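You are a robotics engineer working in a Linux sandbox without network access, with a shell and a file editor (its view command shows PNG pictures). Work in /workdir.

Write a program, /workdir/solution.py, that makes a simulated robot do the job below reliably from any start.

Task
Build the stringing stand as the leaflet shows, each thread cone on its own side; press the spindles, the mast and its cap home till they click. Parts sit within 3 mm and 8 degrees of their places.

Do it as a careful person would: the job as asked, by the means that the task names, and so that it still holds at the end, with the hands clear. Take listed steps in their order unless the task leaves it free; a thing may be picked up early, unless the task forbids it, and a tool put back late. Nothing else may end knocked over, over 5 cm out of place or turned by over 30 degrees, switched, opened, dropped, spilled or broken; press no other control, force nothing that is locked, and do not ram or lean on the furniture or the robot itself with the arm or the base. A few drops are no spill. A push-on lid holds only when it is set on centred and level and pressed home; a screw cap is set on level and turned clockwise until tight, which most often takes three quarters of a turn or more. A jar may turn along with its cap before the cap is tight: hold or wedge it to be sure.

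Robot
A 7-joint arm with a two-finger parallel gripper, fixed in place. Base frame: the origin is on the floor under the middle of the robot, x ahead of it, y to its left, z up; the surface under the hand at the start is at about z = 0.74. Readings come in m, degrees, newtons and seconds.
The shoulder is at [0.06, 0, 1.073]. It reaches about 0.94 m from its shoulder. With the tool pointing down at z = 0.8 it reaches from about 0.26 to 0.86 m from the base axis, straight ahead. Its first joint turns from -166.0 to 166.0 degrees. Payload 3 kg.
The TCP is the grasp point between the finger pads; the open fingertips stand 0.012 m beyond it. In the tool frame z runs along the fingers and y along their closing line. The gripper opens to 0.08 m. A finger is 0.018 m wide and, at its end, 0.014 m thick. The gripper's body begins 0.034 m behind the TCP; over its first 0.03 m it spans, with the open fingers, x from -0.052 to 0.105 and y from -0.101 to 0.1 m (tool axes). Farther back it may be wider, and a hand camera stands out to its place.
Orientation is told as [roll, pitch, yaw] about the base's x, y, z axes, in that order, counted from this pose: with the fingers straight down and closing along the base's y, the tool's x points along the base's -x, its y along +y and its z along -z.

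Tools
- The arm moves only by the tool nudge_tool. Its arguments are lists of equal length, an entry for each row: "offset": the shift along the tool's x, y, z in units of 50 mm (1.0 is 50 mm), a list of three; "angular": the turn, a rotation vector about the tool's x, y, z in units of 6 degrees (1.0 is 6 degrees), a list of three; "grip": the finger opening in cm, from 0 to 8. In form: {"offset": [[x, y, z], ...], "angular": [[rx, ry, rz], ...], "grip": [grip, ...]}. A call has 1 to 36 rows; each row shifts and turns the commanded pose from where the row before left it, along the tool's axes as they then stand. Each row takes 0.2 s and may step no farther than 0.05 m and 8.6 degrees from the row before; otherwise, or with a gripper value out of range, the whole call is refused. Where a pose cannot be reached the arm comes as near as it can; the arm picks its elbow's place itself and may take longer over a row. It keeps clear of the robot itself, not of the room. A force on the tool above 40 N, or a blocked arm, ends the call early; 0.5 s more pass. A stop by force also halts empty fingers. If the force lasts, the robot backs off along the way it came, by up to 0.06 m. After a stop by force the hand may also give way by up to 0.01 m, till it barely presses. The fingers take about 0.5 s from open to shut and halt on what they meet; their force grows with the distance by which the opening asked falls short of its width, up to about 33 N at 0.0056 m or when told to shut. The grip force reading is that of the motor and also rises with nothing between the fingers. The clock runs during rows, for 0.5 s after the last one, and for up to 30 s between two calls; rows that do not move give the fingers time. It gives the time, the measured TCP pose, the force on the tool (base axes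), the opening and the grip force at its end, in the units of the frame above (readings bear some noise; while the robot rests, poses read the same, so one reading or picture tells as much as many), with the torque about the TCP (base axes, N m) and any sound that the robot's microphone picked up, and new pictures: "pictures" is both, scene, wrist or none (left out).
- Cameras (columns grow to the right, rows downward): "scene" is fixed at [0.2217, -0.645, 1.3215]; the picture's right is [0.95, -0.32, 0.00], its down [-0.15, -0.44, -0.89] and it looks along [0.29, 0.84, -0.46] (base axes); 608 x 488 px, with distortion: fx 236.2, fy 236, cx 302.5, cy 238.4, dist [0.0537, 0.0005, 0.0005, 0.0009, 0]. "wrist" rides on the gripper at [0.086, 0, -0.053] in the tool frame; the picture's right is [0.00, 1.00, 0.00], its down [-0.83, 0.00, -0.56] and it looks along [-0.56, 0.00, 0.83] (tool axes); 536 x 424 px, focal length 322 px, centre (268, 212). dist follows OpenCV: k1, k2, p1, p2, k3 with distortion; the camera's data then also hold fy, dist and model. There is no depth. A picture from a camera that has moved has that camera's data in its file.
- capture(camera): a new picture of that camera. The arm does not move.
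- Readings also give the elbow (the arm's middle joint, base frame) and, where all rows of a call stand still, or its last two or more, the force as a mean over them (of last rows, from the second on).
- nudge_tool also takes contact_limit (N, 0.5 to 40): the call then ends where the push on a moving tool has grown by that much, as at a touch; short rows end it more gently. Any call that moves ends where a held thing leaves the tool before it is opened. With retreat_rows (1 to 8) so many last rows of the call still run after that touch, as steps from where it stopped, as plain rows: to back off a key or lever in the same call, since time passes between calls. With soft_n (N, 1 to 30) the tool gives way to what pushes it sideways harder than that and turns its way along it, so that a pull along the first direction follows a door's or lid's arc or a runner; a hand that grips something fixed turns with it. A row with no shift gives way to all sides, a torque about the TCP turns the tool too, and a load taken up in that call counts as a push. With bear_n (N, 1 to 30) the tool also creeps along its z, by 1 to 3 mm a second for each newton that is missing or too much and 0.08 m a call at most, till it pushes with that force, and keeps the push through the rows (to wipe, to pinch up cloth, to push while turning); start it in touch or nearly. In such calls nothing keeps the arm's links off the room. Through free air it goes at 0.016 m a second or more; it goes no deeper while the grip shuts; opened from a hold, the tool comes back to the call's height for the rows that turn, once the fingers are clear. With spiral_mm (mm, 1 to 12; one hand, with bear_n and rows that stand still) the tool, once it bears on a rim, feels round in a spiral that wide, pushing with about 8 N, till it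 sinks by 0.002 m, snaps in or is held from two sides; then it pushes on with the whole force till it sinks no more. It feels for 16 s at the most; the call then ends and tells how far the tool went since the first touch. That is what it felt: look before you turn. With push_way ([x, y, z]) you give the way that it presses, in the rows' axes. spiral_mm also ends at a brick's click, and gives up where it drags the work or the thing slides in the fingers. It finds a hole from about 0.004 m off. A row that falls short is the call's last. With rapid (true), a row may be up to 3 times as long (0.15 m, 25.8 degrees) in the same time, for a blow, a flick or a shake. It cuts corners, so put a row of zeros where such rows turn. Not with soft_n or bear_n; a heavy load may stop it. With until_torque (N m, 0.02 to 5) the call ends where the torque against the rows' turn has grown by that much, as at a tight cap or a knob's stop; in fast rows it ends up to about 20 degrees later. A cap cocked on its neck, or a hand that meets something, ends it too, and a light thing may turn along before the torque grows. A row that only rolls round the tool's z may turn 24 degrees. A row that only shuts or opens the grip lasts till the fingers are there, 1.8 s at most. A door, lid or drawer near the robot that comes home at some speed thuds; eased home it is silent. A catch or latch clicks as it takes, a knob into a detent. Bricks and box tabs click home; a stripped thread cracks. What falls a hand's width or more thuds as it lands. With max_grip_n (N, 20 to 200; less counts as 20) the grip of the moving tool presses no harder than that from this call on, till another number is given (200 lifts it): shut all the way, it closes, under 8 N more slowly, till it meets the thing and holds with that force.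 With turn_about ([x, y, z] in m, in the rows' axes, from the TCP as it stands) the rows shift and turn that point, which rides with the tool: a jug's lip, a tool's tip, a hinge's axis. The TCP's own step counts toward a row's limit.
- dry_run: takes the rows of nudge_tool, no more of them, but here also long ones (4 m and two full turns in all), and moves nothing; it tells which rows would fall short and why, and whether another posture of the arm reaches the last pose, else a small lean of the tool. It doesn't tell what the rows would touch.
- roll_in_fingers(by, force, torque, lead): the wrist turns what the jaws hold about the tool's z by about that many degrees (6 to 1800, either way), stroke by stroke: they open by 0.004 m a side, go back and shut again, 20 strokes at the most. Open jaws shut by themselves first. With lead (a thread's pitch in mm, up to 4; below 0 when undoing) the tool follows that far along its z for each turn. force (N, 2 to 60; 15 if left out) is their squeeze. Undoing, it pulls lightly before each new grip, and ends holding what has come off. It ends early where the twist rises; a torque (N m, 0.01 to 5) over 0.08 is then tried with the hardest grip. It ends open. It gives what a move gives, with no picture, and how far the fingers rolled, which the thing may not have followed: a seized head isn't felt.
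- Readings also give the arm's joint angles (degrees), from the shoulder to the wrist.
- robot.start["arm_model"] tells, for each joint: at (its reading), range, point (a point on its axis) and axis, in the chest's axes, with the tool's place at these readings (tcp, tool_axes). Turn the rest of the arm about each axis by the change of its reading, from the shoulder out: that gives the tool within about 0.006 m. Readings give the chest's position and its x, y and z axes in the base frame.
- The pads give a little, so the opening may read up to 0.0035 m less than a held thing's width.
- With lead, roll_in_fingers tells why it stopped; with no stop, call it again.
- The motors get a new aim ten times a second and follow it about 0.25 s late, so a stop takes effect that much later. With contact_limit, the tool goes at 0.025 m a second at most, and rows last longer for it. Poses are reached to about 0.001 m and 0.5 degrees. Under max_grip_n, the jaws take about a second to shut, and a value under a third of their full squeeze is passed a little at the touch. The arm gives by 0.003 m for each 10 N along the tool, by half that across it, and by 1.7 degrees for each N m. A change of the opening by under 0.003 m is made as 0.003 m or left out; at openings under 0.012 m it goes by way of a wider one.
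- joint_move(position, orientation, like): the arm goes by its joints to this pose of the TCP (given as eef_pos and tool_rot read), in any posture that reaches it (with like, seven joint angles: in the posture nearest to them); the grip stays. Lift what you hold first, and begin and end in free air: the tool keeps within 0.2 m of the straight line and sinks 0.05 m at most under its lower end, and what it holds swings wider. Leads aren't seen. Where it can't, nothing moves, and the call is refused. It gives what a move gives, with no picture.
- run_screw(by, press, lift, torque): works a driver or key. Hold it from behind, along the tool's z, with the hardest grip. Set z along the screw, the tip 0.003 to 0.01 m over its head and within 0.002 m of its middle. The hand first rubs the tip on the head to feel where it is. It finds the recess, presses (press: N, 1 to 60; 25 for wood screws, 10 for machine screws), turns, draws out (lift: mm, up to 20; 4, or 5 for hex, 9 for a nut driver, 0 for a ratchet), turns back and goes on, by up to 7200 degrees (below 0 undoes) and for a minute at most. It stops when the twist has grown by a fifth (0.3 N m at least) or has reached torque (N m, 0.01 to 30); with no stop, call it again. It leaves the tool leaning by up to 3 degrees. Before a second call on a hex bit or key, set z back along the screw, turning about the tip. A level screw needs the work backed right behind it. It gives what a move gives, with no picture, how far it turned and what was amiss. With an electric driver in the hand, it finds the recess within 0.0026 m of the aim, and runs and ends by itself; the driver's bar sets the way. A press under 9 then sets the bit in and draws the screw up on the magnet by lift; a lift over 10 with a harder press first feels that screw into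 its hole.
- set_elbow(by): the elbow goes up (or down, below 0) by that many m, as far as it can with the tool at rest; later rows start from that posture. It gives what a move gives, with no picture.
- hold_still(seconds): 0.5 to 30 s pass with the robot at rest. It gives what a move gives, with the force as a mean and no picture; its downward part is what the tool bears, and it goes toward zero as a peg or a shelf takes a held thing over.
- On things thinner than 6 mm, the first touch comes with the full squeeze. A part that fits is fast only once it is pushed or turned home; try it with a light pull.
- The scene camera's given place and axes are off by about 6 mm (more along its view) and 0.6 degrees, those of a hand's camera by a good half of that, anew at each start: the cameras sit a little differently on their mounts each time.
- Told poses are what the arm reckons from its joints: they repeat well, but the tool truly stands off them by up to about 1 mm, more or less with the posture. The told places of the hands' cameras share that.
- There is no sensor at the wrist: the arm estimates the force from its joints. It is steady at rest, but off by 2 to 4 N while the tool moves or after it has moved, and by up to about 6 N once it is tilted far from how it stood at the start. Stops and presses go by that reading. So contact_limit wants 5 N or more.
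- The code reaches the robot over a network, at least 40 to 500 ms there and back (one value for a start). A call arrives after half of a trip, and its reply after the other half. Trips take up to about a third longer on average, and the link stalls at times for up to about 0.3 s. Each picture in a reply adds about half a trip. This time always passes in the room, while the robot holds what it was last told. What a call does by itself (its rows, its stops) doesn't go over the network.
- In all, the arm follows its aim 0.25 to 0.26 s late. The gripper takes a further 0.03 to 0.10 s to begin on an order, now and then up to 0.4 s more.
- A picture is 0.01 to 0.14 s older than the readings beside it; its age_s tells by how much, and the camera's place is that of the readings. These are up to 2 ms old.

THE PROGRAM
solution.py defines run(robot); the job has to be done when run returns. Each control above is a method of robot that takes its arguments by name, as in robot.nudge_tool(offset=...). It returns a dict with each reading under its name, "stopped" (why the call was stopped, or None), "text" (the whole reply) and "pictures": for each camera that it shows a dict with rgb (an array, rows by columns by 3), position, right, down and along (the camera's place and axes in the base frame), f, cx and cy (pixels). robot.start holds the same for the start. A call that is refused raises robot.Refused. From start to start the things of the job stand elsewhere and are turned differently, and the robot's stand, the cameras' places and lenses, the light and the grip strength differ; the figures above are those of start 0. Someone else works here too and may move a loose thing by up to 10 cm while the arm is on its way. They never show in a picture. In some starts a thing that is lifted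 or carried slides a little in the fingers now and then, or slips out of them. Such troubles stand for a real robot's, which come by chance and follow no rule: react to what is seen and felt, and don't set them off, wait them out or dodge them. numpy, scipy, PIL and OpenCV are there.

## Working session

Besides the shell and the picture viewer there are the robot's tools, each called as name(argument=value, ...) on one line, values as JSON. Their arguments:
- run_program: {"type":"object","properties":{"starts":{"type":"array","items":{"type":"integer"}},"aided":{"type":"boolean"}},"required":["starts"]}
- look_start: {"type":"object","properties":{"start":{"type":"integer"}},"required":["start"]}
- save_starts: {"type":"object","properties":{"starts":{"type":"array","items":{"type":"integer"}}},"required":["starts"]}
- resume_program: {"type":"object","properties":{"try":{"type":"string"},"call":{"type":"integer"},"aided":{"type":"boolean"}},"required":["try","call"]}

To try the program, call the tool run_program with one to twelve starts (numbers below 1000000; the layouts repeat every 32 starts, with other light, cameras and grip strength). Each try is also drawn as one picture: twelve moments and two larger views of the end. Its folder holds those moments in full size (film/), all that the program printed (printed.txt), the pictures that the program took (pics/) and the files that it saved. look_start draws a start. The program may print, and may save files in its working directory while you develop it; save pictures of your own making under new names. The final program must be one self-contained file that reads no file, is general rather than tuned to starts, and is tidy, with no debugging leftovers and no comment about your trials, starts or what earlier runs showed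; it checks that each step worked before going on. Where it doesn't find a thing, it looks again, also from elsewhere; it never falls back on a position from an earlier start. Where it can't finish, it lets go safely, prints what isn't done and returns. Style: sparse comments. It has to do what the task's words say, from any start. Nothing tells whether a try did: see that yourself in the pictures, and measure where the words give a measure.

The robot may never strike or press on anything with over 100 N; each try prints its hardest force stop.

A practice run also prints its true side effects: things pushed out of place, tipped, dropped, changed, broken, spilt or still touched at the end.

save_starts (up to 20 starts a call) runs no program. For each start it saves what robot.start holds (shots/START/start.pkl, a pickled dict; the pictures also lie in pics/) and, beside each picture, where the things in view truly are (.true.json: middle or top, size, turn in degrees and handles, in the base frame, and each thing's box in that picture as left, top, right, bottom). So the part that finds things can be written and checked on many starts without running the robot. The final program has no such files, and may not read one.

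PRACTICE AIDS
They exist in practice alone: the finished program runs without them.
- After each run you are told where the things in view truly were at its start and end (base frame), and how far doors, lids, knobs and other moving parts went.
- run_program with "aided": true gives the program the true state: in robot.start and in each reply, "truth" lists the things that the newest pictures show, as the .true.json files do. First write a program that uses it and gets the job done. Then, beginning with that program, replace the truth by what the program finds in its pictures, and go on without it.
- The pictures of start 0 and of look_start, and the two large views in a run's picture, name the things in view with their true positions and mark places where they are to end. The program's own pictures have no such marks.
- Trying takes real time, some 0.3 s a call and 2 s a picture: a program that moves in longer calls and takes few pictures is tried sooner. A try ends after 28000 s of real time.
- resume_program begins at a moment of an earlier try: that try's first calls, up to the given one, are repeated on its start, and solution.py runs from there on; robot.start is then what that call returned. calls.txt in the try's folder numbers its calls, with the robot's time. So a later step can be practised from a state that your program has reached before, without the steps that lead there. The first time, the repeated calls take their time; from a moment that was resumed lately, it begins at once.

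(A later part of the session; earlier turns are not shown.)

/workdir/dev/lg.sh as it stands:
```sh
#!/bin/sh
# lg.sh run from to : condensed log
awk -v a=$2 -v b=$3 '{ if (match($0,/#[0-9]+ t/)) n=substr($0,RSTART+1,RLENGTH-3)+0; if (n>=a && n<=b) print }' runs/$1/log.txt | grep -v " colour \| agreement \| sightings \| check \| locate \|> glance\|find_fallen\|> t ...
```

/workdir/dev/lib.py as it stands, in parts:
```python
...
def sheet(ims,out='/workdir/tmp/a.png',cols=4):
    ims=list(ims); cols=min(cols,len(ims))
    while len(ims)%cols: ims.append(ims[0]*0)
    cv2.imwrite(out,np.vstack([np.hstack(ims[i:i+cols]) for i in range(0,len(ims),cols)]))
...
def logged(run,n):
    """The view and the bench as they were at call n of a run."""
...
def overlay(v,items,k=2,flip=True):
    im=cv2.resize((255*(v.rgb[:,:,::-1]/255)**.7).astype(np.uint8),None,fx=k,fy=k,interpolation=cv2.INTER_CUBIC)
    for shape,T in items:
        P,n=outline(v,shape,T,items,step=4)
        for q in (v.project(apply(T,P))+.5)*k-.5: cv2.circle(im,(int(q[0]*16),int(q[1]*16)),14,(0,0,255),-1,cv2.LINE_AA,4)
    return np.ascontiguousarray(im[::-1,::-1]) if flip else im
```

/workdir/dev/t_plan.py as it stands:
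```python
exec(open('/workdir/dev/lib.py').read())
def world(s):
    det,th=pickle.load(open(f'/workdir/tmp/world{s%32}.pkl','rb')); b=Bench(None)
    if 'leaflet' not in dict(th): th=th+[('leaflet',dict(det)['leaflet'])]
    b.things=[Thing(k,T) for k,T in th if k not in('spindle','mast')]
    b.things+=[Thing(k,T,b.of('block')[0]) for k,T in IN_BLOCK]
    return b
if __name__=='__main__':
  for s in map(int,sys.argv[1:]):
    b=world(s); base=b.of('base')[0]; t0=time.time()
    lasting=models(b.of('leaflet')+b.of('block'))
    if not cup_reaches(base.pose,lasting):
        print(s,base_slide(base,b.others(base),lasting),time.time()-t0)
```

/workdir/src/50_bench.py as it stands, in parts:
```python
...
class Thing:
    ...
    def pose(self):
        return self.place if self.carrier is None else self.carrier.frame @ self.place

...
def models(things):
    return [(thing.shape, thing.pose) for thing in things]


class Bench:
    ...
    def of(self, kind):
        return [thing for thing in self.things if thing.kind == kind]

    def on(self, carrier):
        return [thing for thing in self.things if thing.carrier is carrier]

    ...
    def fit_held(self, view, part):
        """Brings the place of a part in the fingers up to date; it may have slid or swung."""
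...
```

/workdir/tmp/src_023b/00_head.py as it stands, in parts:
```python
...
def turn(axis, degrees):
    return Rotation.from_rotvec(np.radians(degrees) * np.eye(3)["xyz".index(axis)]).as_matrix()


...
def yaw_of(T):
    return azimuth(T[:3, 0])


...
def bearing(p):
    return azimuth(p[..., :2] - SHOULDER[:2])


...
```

```bash
cd /workdir && export OMP_NUM_THREADS=1 && for s in 74 75 76 77 82 118 127; do echo == $s; grep -A12 "> put_down \(mast\|spindle\).* t0.0\]$" runs/024_start$s/log.txt | grep "fit_held\|stopped\|release\|thud" | sed 's/^ *//; s/ j3=.* j5=[-0-9.]*//' | cut -c1-150; done
```

```text
== 74
fit_held view50 spindle[0.4417 -0.5430 0.8029 y-46.0 t90.2] -> 0.7399 s0.74
fit_held view53 spindle[0.3740 -0.3635 0.7699 y41.0 t0.4] -> 0.7274 s0.72
#54 t202.2 x19 [0.3681, -0.3705, 0.8196] [0.1, -40.4, 52.5] F[0.4, 1.2, -1.2] w0.012 stopped in row 19: the force on the tool changed by as much as wa
> release spindle[0.3735 -0.3625 0.7402 y40.7 t0.1] [0.3737 -0.3633 0.7400 y-49.2 t0.0] None
== 75
fit_held view78 spindle[0.4358 -0.1947 0.7752 y-11.0 t90.0] -> 0.6044 s0.31
fit_held view82 spindle[0.3395 -0.2864 0.7702 y113.3 t0.3] -> 0.6143 s0.46
#83 t247.7 x20 [0.3421, -0.296, 0.7902] [-0.6, 60.0, -69.9] F[1.1, -1.2, 1.1] w0.0122 stopped in row 20: the force on the tool changed by as much as w
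> release spindle[0.3383 -0.2865 0.7396 y113.9 t0.4] [0.3393 -0.2864 0.7400 y-45.7 t0.0] None
fit_held view247 mast[0.4436 -0.1895 0.8193 y-115.4 t103.6] -> 0.7859 s0.79
fit_held view250 mast[0.5370 0.0528 0.7705 y96.3 t0.3] -> 0.5956 s0.56
#251 t687.0 x15 [0.5381, 0.0473, 0.9075] [-0.1, -50.3, 96.4] F[-0.9, -0.8, 2.5] w0.0147 stopped in row 15: the force on the tool changed by as much as
> release mast[0.5369 0.0559 0.7386 y96.5 t0.6] [0.5371 0.0531 0.7400 y6.3 t0.0] None
== 76
fit_held view260 mast[0.4776 0.2054 0.8029 y82.8 t98.2] -> 0.3399 s0.12
fit_held view263 mast[0.5364 0.0595 0.7703 y-172.7 t0.4] -> 0.2643 s0.13
> release mast[0.5361 0.0612 0.7365 y-172.7 t0.4] [0.5361 0.0609 0.7400 y7.3 t0.0] None
fit_held view323 mast[0.6189 0.3318 0.7745 y154.9 t89.4] -> 0.6088 s0.60
fit_held view326 mast[0.4942 0.4715 0.7700 y137.6 t0.3] -> 0.5057 s0.48
#327 t894.7 x20 [0.4997, 0.4663, 0.9077] [0.8, -51.2, 136.7] F[0.1, 0.6, 3.7] w0.0144 stopped in row 20: the force on the tool changed by as much as w
> release mast[0.4916 0.4700 0.7381 y137.4 t1.0] [0.4934 0.4709 0.7400 y47.4 t0.0] None
fit_held view417 mast[0.4776 0.4788 0.7758 y74.0 t89.9] -> 0.8026 s0.58
fit_held view420 mast[0.4349 0.4686 0.7695 y141.3 t0.5] -> 0.5545 s0.49
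> release mast[0.4349 0.4694 0.7380 y141.2 t0.3] [0.4345 0.4688 0.7400 y51.4 t0.0] None
fit_held view448 mast[0.4144 0.4587 0.7732 y-24.4 t88.9] -> 0.1676 s0.10
fit_held view451 mast[0.5728 0.1297 0.7776 y100.3 t90.2] -> 0.1942 s0.22
#452 t1436.4 x20 [0.58, 0.0334, 0.7548] [-0.2, -24.9, 93.4] F[-1.4, -0.7, 2.0] w0.0144 stopped in row 20: the force on the tool changed by as much as 
> release mast[0.5743 0.1304 0.7458 y-51.4 t89.6] [0.5731 0.1305 0.7473 y-86.6 t90.0] None
fit_held view479 mast[0.5737 0.1253 0.7745 y-80.6 t89.2] -> 0.736 s0.60
fit_held view483 mast[0.5788 0.0322 0.7699 y93.6 t0.2] -> 0.5406 s0.55
#484 t1555.9 x20 [0.58, 0.0186, 0.9073] [0.2, -52.8, 93.0] F[-2.2, 0.5, 4.2] w0.0144 stopped in row 20: the force on the tool changed by as much as wa
> release mast[0.5792 0.0305 0.7397 y93.0 t0.2] [0.5791 0.0310 0.7400 y3.4 t0.0] None
fit_held view511 mast[0.5779 0.0551 0.7736 y-71.6 t88.9] -> 0.7514 s0.75
fit_held view515 mast[0.5784 0.0306 0.7704 y93.4 t0.0] -> 0.6106 s0.59
#516 t1663.5 x19 [0.5804, 0.0221, 0.9073] [-0.1, -51.0, 93.1] F[-2.4, 0.4, 4.8] w0.0144 stopped in row 19: the force on the tool changed by as much as
> release mast[0.5803 0.0297 0.7380 y92.9 t0.3] [0.5791 0.0304 0.7400 y3.3 t0.0] None
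== 77
== 82
fit_held view274 mast[0.4231 0.4392 0.7761 y-161.1 t89.8] -> 0.5778 s0.54
fit_held view277 mast[0.4218 0.4385 0.7773 y-91.9 t90.2] -> 0.6013 s0.52
> release mast[0.4227 0.4386 0.7453 y-95.9 t90.5] [0.4224 0.4384 0.7473 y150.5 t90.0] None
fit_held view305 mast[0.4217 0.4403 0.7761 y111.1 t89.6] -> 0.5551 s0.54
fit_held view308 mast[0.4223 0.4381 0.7781 y-73.0 t90.2] -> 0.5915 s0.60
> release mast[0.4220 0.4385 0.7447 y-102.9 t90.3] [0.4222 0.4385 0.7473 y150.5 t90.0] None
fit_held view336 mast[0.4201 0.4412 0.7762 y149.0 t89.6] -> 0.5938 s0.52
fit_held view339 mast[0.4225 0.4387 0.7774 y-123.4 t89.9] -> 0.6093 s0.58
> release mast[0.4220 0.4381 0.7452 y-104.5 t90.5] [0.4221 0.4386 0.7473 y150.5 t90.0] None
fit_held view367 mast[0.4207 0.4389 0.7760 y174.6 t89.8] -> 0.5904 s0.58
fit_held view370 mast[0.4224 0.4385 0.7773 y-110.5 t90.2] -> 0.5885 s0.60
#371 t1131.5 x19 [0.3363, 0.4868, 0.7607] [0.3, 36.7, 150.7] F[-0.6, 2.4, 2.2] w0.0146 stopped in row 19: the force on the tool changed by as much as 
> release mast[0.4216 0.4384 0.7446 y-118.3 t90.0] [0.4217 0.4389 0.7473 y150.6 t90.0] None
fit_held view399 mast[0.4208 0.4387 0.7760 y175.1 t89.9] -> 0.6364 s0.64
fit_held view402 mast[0.3354 0.4876 0.7698 y150.9 t0.1] -> 0.458 s0.46
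#403 t1253.3 x19 [0.3481, 0.4813, 0.8385] [-0.2, -51.1, 150.9] F[-0.2, 2.7, 1.6] w0.0146 stopped in row 19: the force on the tool changed by as much a
> release mast[0.3352 0.4882 0.7383 y150.9 t0.3] [0.3353 0.4876 0.7400 y60.5 t0.0] None
== 118
fit_held view150 spindle[0.4575 -0.5039 0.7767 y-50.4 t90.0] -> 0.6691 s0.51
fit_held view153 spindle[0.4977 -0.4740 0.7781 y48.2 t1.0] -> 0.5983 s0.58
#154 t467.7 x24 [0.4914, -0.48, 0.8571] [-1.7, -49.3, 50.0] F[-3.0, 0.1, 0.0] w0.012 stopped in row 2: the arm was blocked (hand on something outside)
> release spindle[0.4980 -0.4742 0.7780 y48.4 t1.3] [0.4950 -0.4695 0.7400 y-47.2 t0.0] None
#156 t470.0 x5 [0.4917, -0.4801, 0.8574] [-1.8, -49.3, 50.2] F[-3.2, -0.3, -0.7] w0.0251 stopped in row 2: the arm was blocked; the commanded pose is 
== 127
fit_held view117 spindle[0.6645 0.3964 0.7849 y12.5 t90.2] -> 0.6267 s0.47
fit_held view122 spindle[0.5322 0.0843 0.7699 y116.2 t0.6] -> 0.4952 s0.53
#123 t372.1 x20 [0.5361, 0.0741, 0.7926] [-0.2, -44.9, 112.1] F[-2.1, -1.2, -0.6] w0.0119 stopped in row 19: the force on the tool changed by as much 
> release spindle[0.5326 0.0849 0.7403 y115.7 t0.7] [0.5326 0.0840 0.7400 y10.1 t0.0] None
fit_held view320 mast[0.5820 0.1393 0.7767 y-68.1 t90.1] -> 0.6866 s0.64
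fit_held view323 mast[0.4872 0.1080 0.7700 y104.1 t0.7] -> 0.5801 s0.52
#324 t977.4 x20 [0.4911, 0.0985, 0.9116] [-0.3, -51.9, 104.6] F[1.5, 0.3, 0.4] w0.0143 stopped in row 20: the force on the tool changed by as much as 
> release mast[0.4879 0.1074 0.7406 y104.4 t0.4] [0.4866 0.1076 0.7400 y14.2 t0.0] None
```

```bash
cd /workdir && export OMP_NUM_THREADS=1 && cat > dev/ovh.py <<'E'
exec(open('/workdir/dev/lib.py').read())
ims=[]
for a in sys.argv[1:]:
    run,n=a.split(':'); v,b=logged(run,int(n)); p=b.on(b.arm)[0]; p.gripped=p.place; s=b.fit_held(v,p); print(a,s)
    ims.append(overlay(v,models([p]),1))
sheet(ims,cols=4)
E
python3 dev/ovh.py 024_start76:263 024_start76:323 024_start76:326 024_start76:420 024_start76:483 024_start76:515 024_start76:448 024_start75:250 024_start75:82 024_start118:153 024_start127:323 024_start82:402; dev/lg.sh 024_start76 483 488; dev/lg.sh 024_start118 150 158 220
```

```text
024_start76:263 0.2643225822160541
024_start76:323 0.608760007955507
024_start76:326 0.4800764911651834
024_start76:420 0.5545445518692051
024_start76:483 0.5406025394588119
024_start76:515 0.6105762109016515
024_start76:448 0.16758015035013687
024_start75:250 0.5955695392856133
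024_start75:82 0.6125973746398595
024_start118:153 0.6022076849658274
024_start127:323 0.6270431857165304
024_start82:402 0.45803201775184527
#484 t1555.9 x20 [0.58, 0.0186, 0.9073] [0.2, -52.8, 93.0] F[-2.2, 0.5, 4.2] w0.0144 stopped in row 20:  changed by as much as was asked; the commanded po
> release mast[0.5792 0.0305 0.7397 y93.0 t0.2] [0.5791 0.0310 0.7400 y3.4 t0.0] None
#485 t1557.1 x2 [0.58, 0.0185, 0.9073] [0.2, -52.8, 93.0] F[-2.1, 0.5, 3.9] w0.0266 
#486 t1559.0 x7 [0.5797, 0.0189, 0.9688] [0.2, -52.8, 93.0] F[-1.8, 0.6, 1.1] w0.0266 
choose mast -> (mast[0.5791 0.0310 0.7400 y3.4 t0.0] (0.5791 0.0310 0.9100 y3.4 p15.0)) s0.55
> review mast[0.5791 0.0310 0.7400 y3.4 t0.0]
> retrace mast[0.5791 0.0310 0.7400 y3.4 t0.0]
#151 t462.6 x21 [0.4893, -0.4771, 0.8992] [0.5, -49.9, 48.4] F[-1.6, -0.8, -0.3] w0.012 
#152 t465.7 x12 [0.4911, -0.4798, 0.8571] [-1.6, -49.3, 49.9] F[-2.9, 0.1, 0.2] w0.012 
fit_held view153 spindle[0.4977 -0.4740 0.7781 y48.2 t1.0] -> 0.5983 s0.58
#154 t467.7 x24 [0.4914, -0.48, 0.8571] [-1.7, -49.3, 50.0] F[-3.0, 0.1, 0.0] w0.012 stopped in row 2: the arm was blocked (hand on something outside); the commanded pose is n
> release spindle[0.4980 -0.4742 0.7780 y48.4 t1.3] [0.4950 -0.4695 0.7400 y-47.2 t0.0] None
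#155 t469.0 x2 [0.4917, -0.4802, 0.857] [-1.8, -49.3, 50.1] F[-2.9, 0.2, -0.1] w0.0251 
#156 t470.0 x5 [0.4917, -0.4801, 0.8574] [-1.8, -49.3, 50.2] F[-3.2, -0.3, -0.7] w0.0251 stopped in row 2: the arm was blocked; the commanded pose is now the measured one
choose spindle for the violet cone -> (spindle[0.4950 -0.4695 0.7400 y-47.2 t0.0] (0.4950 -0.4695 0.8190 y-29.2 p15.0)) s0.58
> review spindle[0.4950 -0.4695 0.7400 y-47.2 t0.0]
> retrace spindle[0.4950 -0.4695 0.7400 y-47.2 t0.0]
```

View /workdir/tmp/a.png

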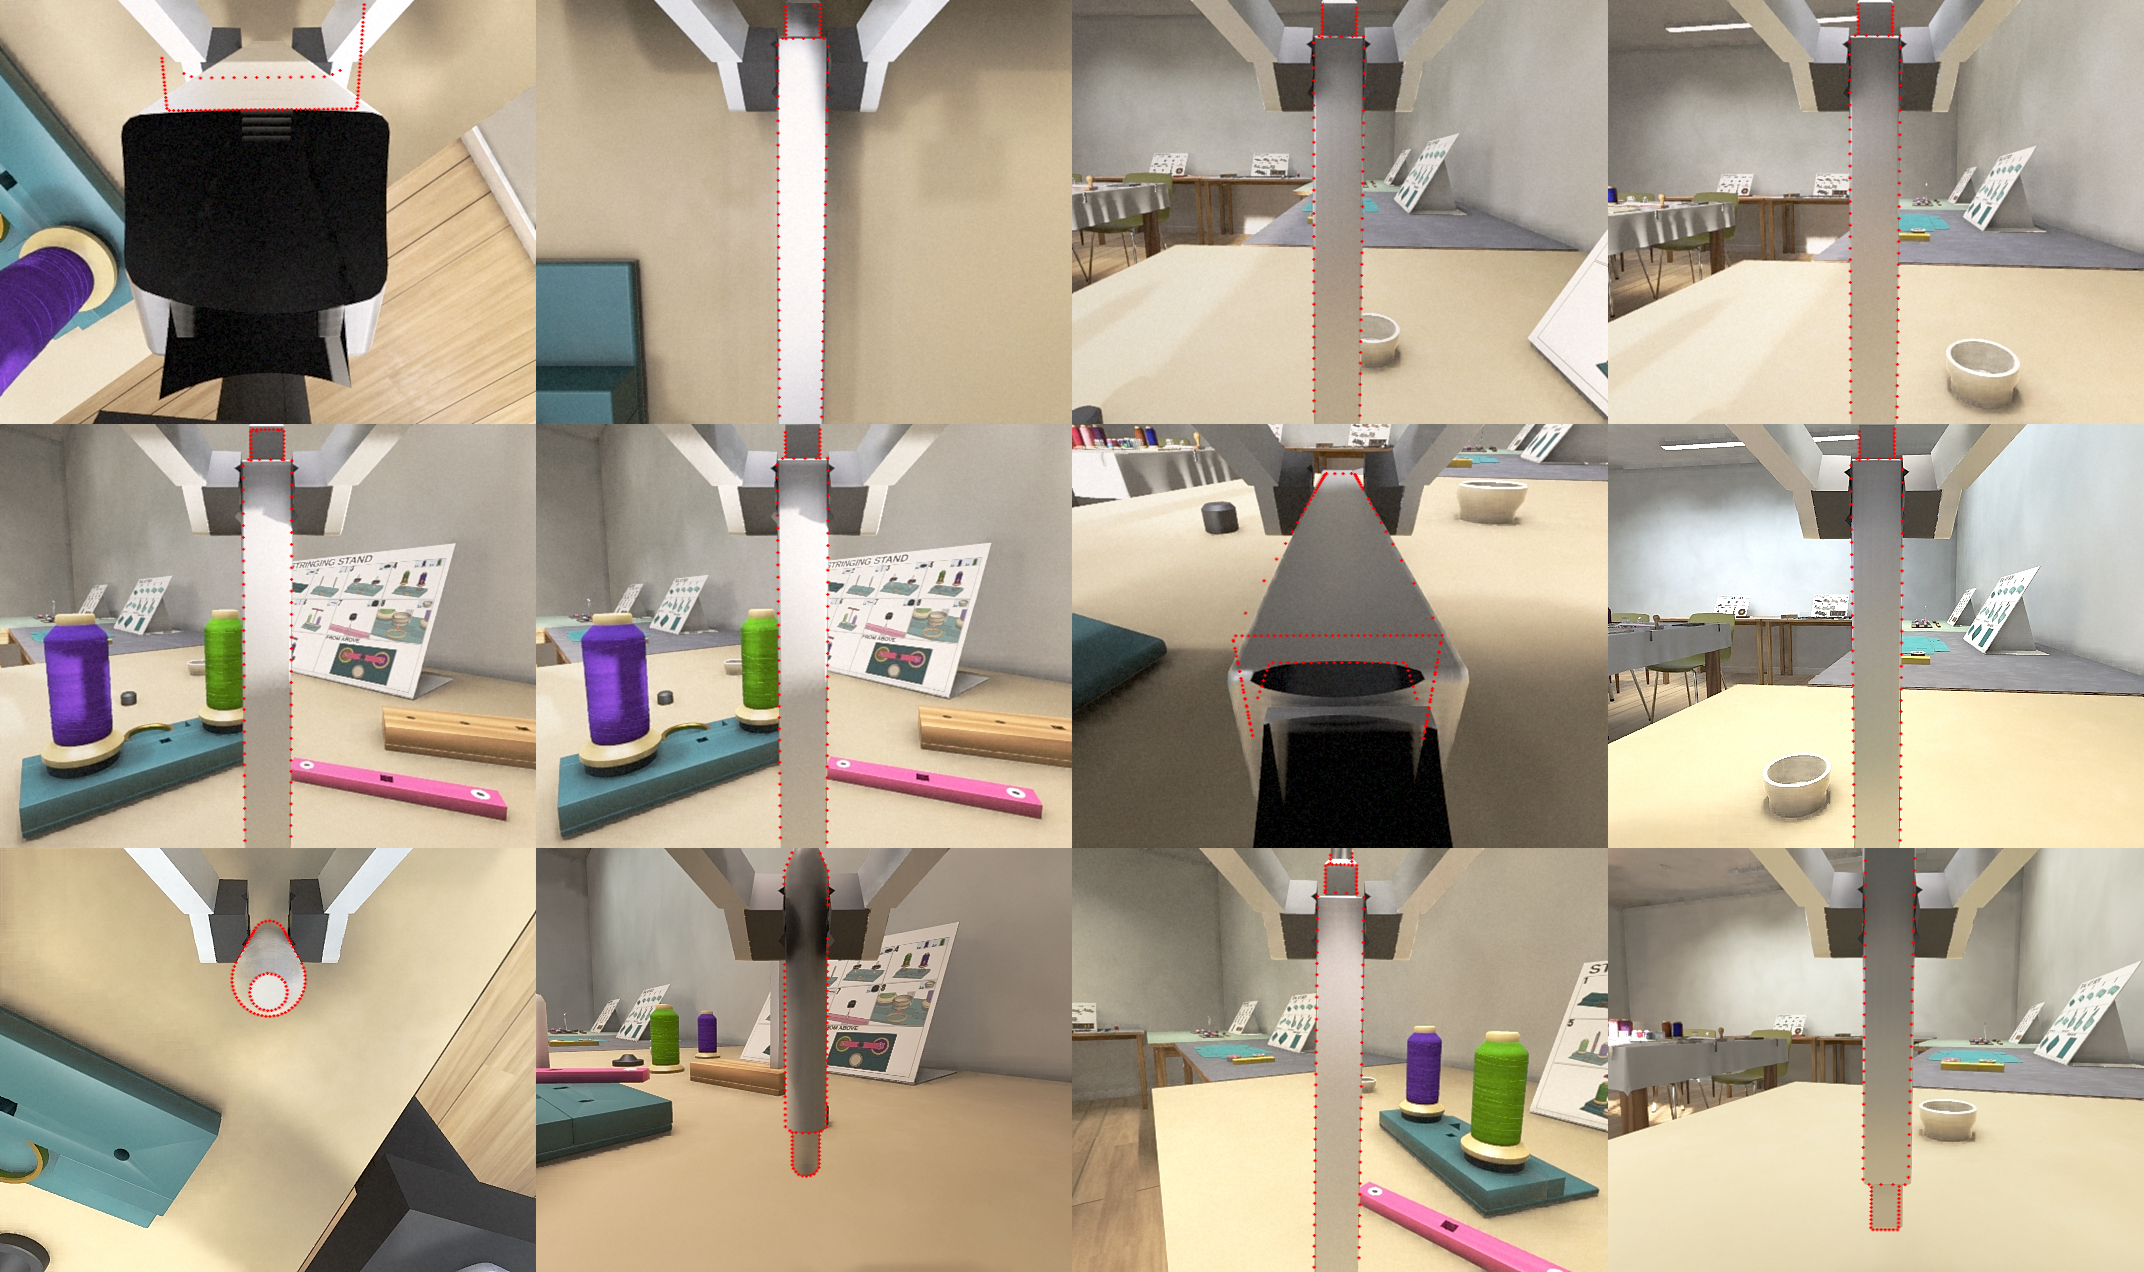

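```bash
cd /workdir && export OMP_NUM_THREADS=1 && cat > /tmp/t.py <<'E'
exec(open('/workdir/dev/t_plan.py').read().split("if __name__")[0])
for s in range(32):
    b=world(s); L=b.of('leaflet')[0]; n=yaw_of(L.pose)+90
    B=np.array([bearing(t.middle) for t in b.things if t.kind!='leaflet']); P=np.array([t.middle for t in b.things if t.kind!='leaflet'])
    mid=(B.min()+B.max())/2
    Q=P@turn('z',n); l=L.pose[:3,3]@turn('z',n)
    print(s,'n %.0f'%n,'| leaf %.0f base %.0f mean %.0f mid %.0f range %.0f %.0f'%tuple(x-n for x in(bearing(L.middle),bearing(b.of('base')[0].middle),B.mean(),mid,B.min(),B.max())),'| leaf at %.2f %.2f  x %.2f %.2f y %.2f %.2f'%(l[0],l[1],Q[:,0].min(),Q[:,0].max(),Q[:,1].min(),Q[:,1].max()))
E
python3 /tmp/t.py; ls runs/024_start118/film | head -20
```

```text
0 n 44 | leaf -11 base -2 mean -6 mid -2 range -36 32 | leaf at 0.84 -0.22  x 0.44 0.81 y -0.42 0.29
1 n 50 | leaf -5 base -0 mean -3 mid 5 range -28 39 | leaf at 0.85 -0.13  x 0.47 0.91 y -0.40 0.40
2 n 5 | leaf -3 base -6 mean -7 mid -5 range -43 33 | leaf at 0.86 -0.05  x 0.41 0.79 y -0.38 0.42
3 n 47 | leaf -6 base -8 mean -6 mid -6 range -28 16 | leaf at 0.90 -0.14  x 0.47 0.85 y -0.42 0.18
4 n 4 | leaf -7 base -4 mean -3 mid 0 range -38 39 | leaf at 0.83 -0.10  x 0.47 0.80 y -0.37 0.40
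5 n 8 | leaf -17 base -22 mean -20 mid -13 range -44 17 | leaf at 0.82 -0.27  x 0.41 0.77 y -0.54 0.18
6 n 40 | leaf 2 base 1 mean -2 mid 4 range -25 33 | leaf at 0.92 0.00  x 0.45 0.87 y -0.37 0.31
7 n 45 | leaf -9 base -10 mean -10 mid 1 range -30 31 | leaf at 0.91 -0.19  x 0.49 0.84 y -0.47 0.26
8 n -6 | leaf 3 base -3 mean 2 mid 7 range -24 39 | leaf at 0.84 0.05  x 0.42 0.78 y -0.31 0.38
9 n -9 | leaf 20 base 27 mean 21 mid 26 range -6 58 | leaf at 0.81 0.32  x 0.43 0.82 y -0.06 0.67
10 n -43 | leaf -14 base -2 mean -10 mid -4 range -34 25 | leaf at 0.79 -0.16  x 0.45 0.85 y -0.31 0.25
11 n 7 | leaf -8 base -25 mean -16 mid -10 range -46 27 | leaf at 0.79 -0.13  x 0.44 0.72 y -0.43 0.26
12 n 46 | leaf -0 base -15 mean -5 mid -2 range -29 26 | leaf at 0.87 -0.05  x 0.48 0.77 y -0.42 0.20
13 n 0 | leaf 2 base -3 mean -2 mid 7 range -26 40 | leaf at 0.85 0.02  x 0.40 0.76 y -0.30 0.36
14 n -43 | leaf -5 base -19 mean -10 mid -7 range -35 21 | leaf at 0.84 -0.04  x 0.47 0.77 y -0.39 0.30
15 n 3 | leaf -12 base -2 mean -10 mid -2 range -34 29 | leaf at 0.82 -0.19  x 0.44 0.74 y -0.39 0.34
16 n 2 | leaf -3 base -14 mean -6 mid -3 range -41 34 | leaf at 0.81 -0.05  x 0.50 0.74 y -0.42 0.31
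17 n 3 | leaf -8 base -13 mean -14 mid -9 range -49 31 | leaf at 0.84 -0.13  x 0.42 0.76 y -0.42 0.37
18 n 47 | leaf -4 base -10 mean -5 mid -1 range -32 30 | leaf at 0.90 -0.11  x 0.53 0.83 y -0.44 0.28
19 n 46 | leaf -6 base -15 mean -14 mid -9 range -43 25 | leaf at 0.87 -0.13  x 0.48 0.80 y -0.46 0.26
20 n 43 | leaf 4 base 2 mean -2 mid -1 range -28 26 | leaf at 0.91 0.02  x 0.52 0.84 y -0.40 0.33
21 n -45 | leaf -3 base -11 mean -10 mid -4 range -39 31 | leaf at 0.76 -0.01  x 0.32 0.68 y -0.35 0.32
22 n 6 | leaf -12 base -15 mean -9 mid -11 range -38 17 | leaf at 0.82 -0.19  x 0.42 0.80 y -0.41 0.19
23 n -12 | leaf 10 base 7 mean 7 mid 14 range -20 48 | leaf at 0.83 0.16  x 0.41 0.89 y -0.23 0.46
24 n 6 | leaf -19 base -19 mean -24 mid -18 range -45 10 | leaf at 0.78 -0.29  x 0.34 0.80 y -0.54 0.10
25 n 47 | leaf -6 base -0 mean 2 mid 5 range -25 36 | leaf at 0.88 -0.13  x 0.47 0.81 y -0.36 0.41
26 n 38 | leaf 6 base 10 mean 9 mid 17 range -13 47 | leaf at 0.89 0.06  x 0.51 0.82 y -0.19 0.48
27 n 7 | leaf -9 base -18 mean -19 mid -9 range -46 28 | leaf at 0.76 -0.13  x 0.36 0.70 y -0.56 0.17
28 n 45 | leaf -7 base -13 mean -4 mid -1 range -36 33 | leaf at 0.88 -0.16  x 0.48 0.89 y -0.46 0.30
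29 n 2 | leaf -6 base -34 mean -16 mid -11 range -40 19 | leaf at 0.78 -0.09  x 0.41 0.69 y -0.48 0.19
30 n 45 | leaf 10 base 19 mean 2 mid 8 range -18 34 | leaf at 0.86 0.13  x 0.47 0.86 y -0.27 0.41
31 n 47 | leaf -15 base -9 mean -9 mid -6 range -32 20 | leaf at 0.92 -0.31  x 0.54 0.90 y -0.45 0.19
00_0s.png
01_77s.png
02_105s.png
03_156s.png
04_222s.png
05_339s.png
06_468s.png
07_683s.png
08_944s.png
09_1228s.png
10_1365s.png
11_1552s.png
```

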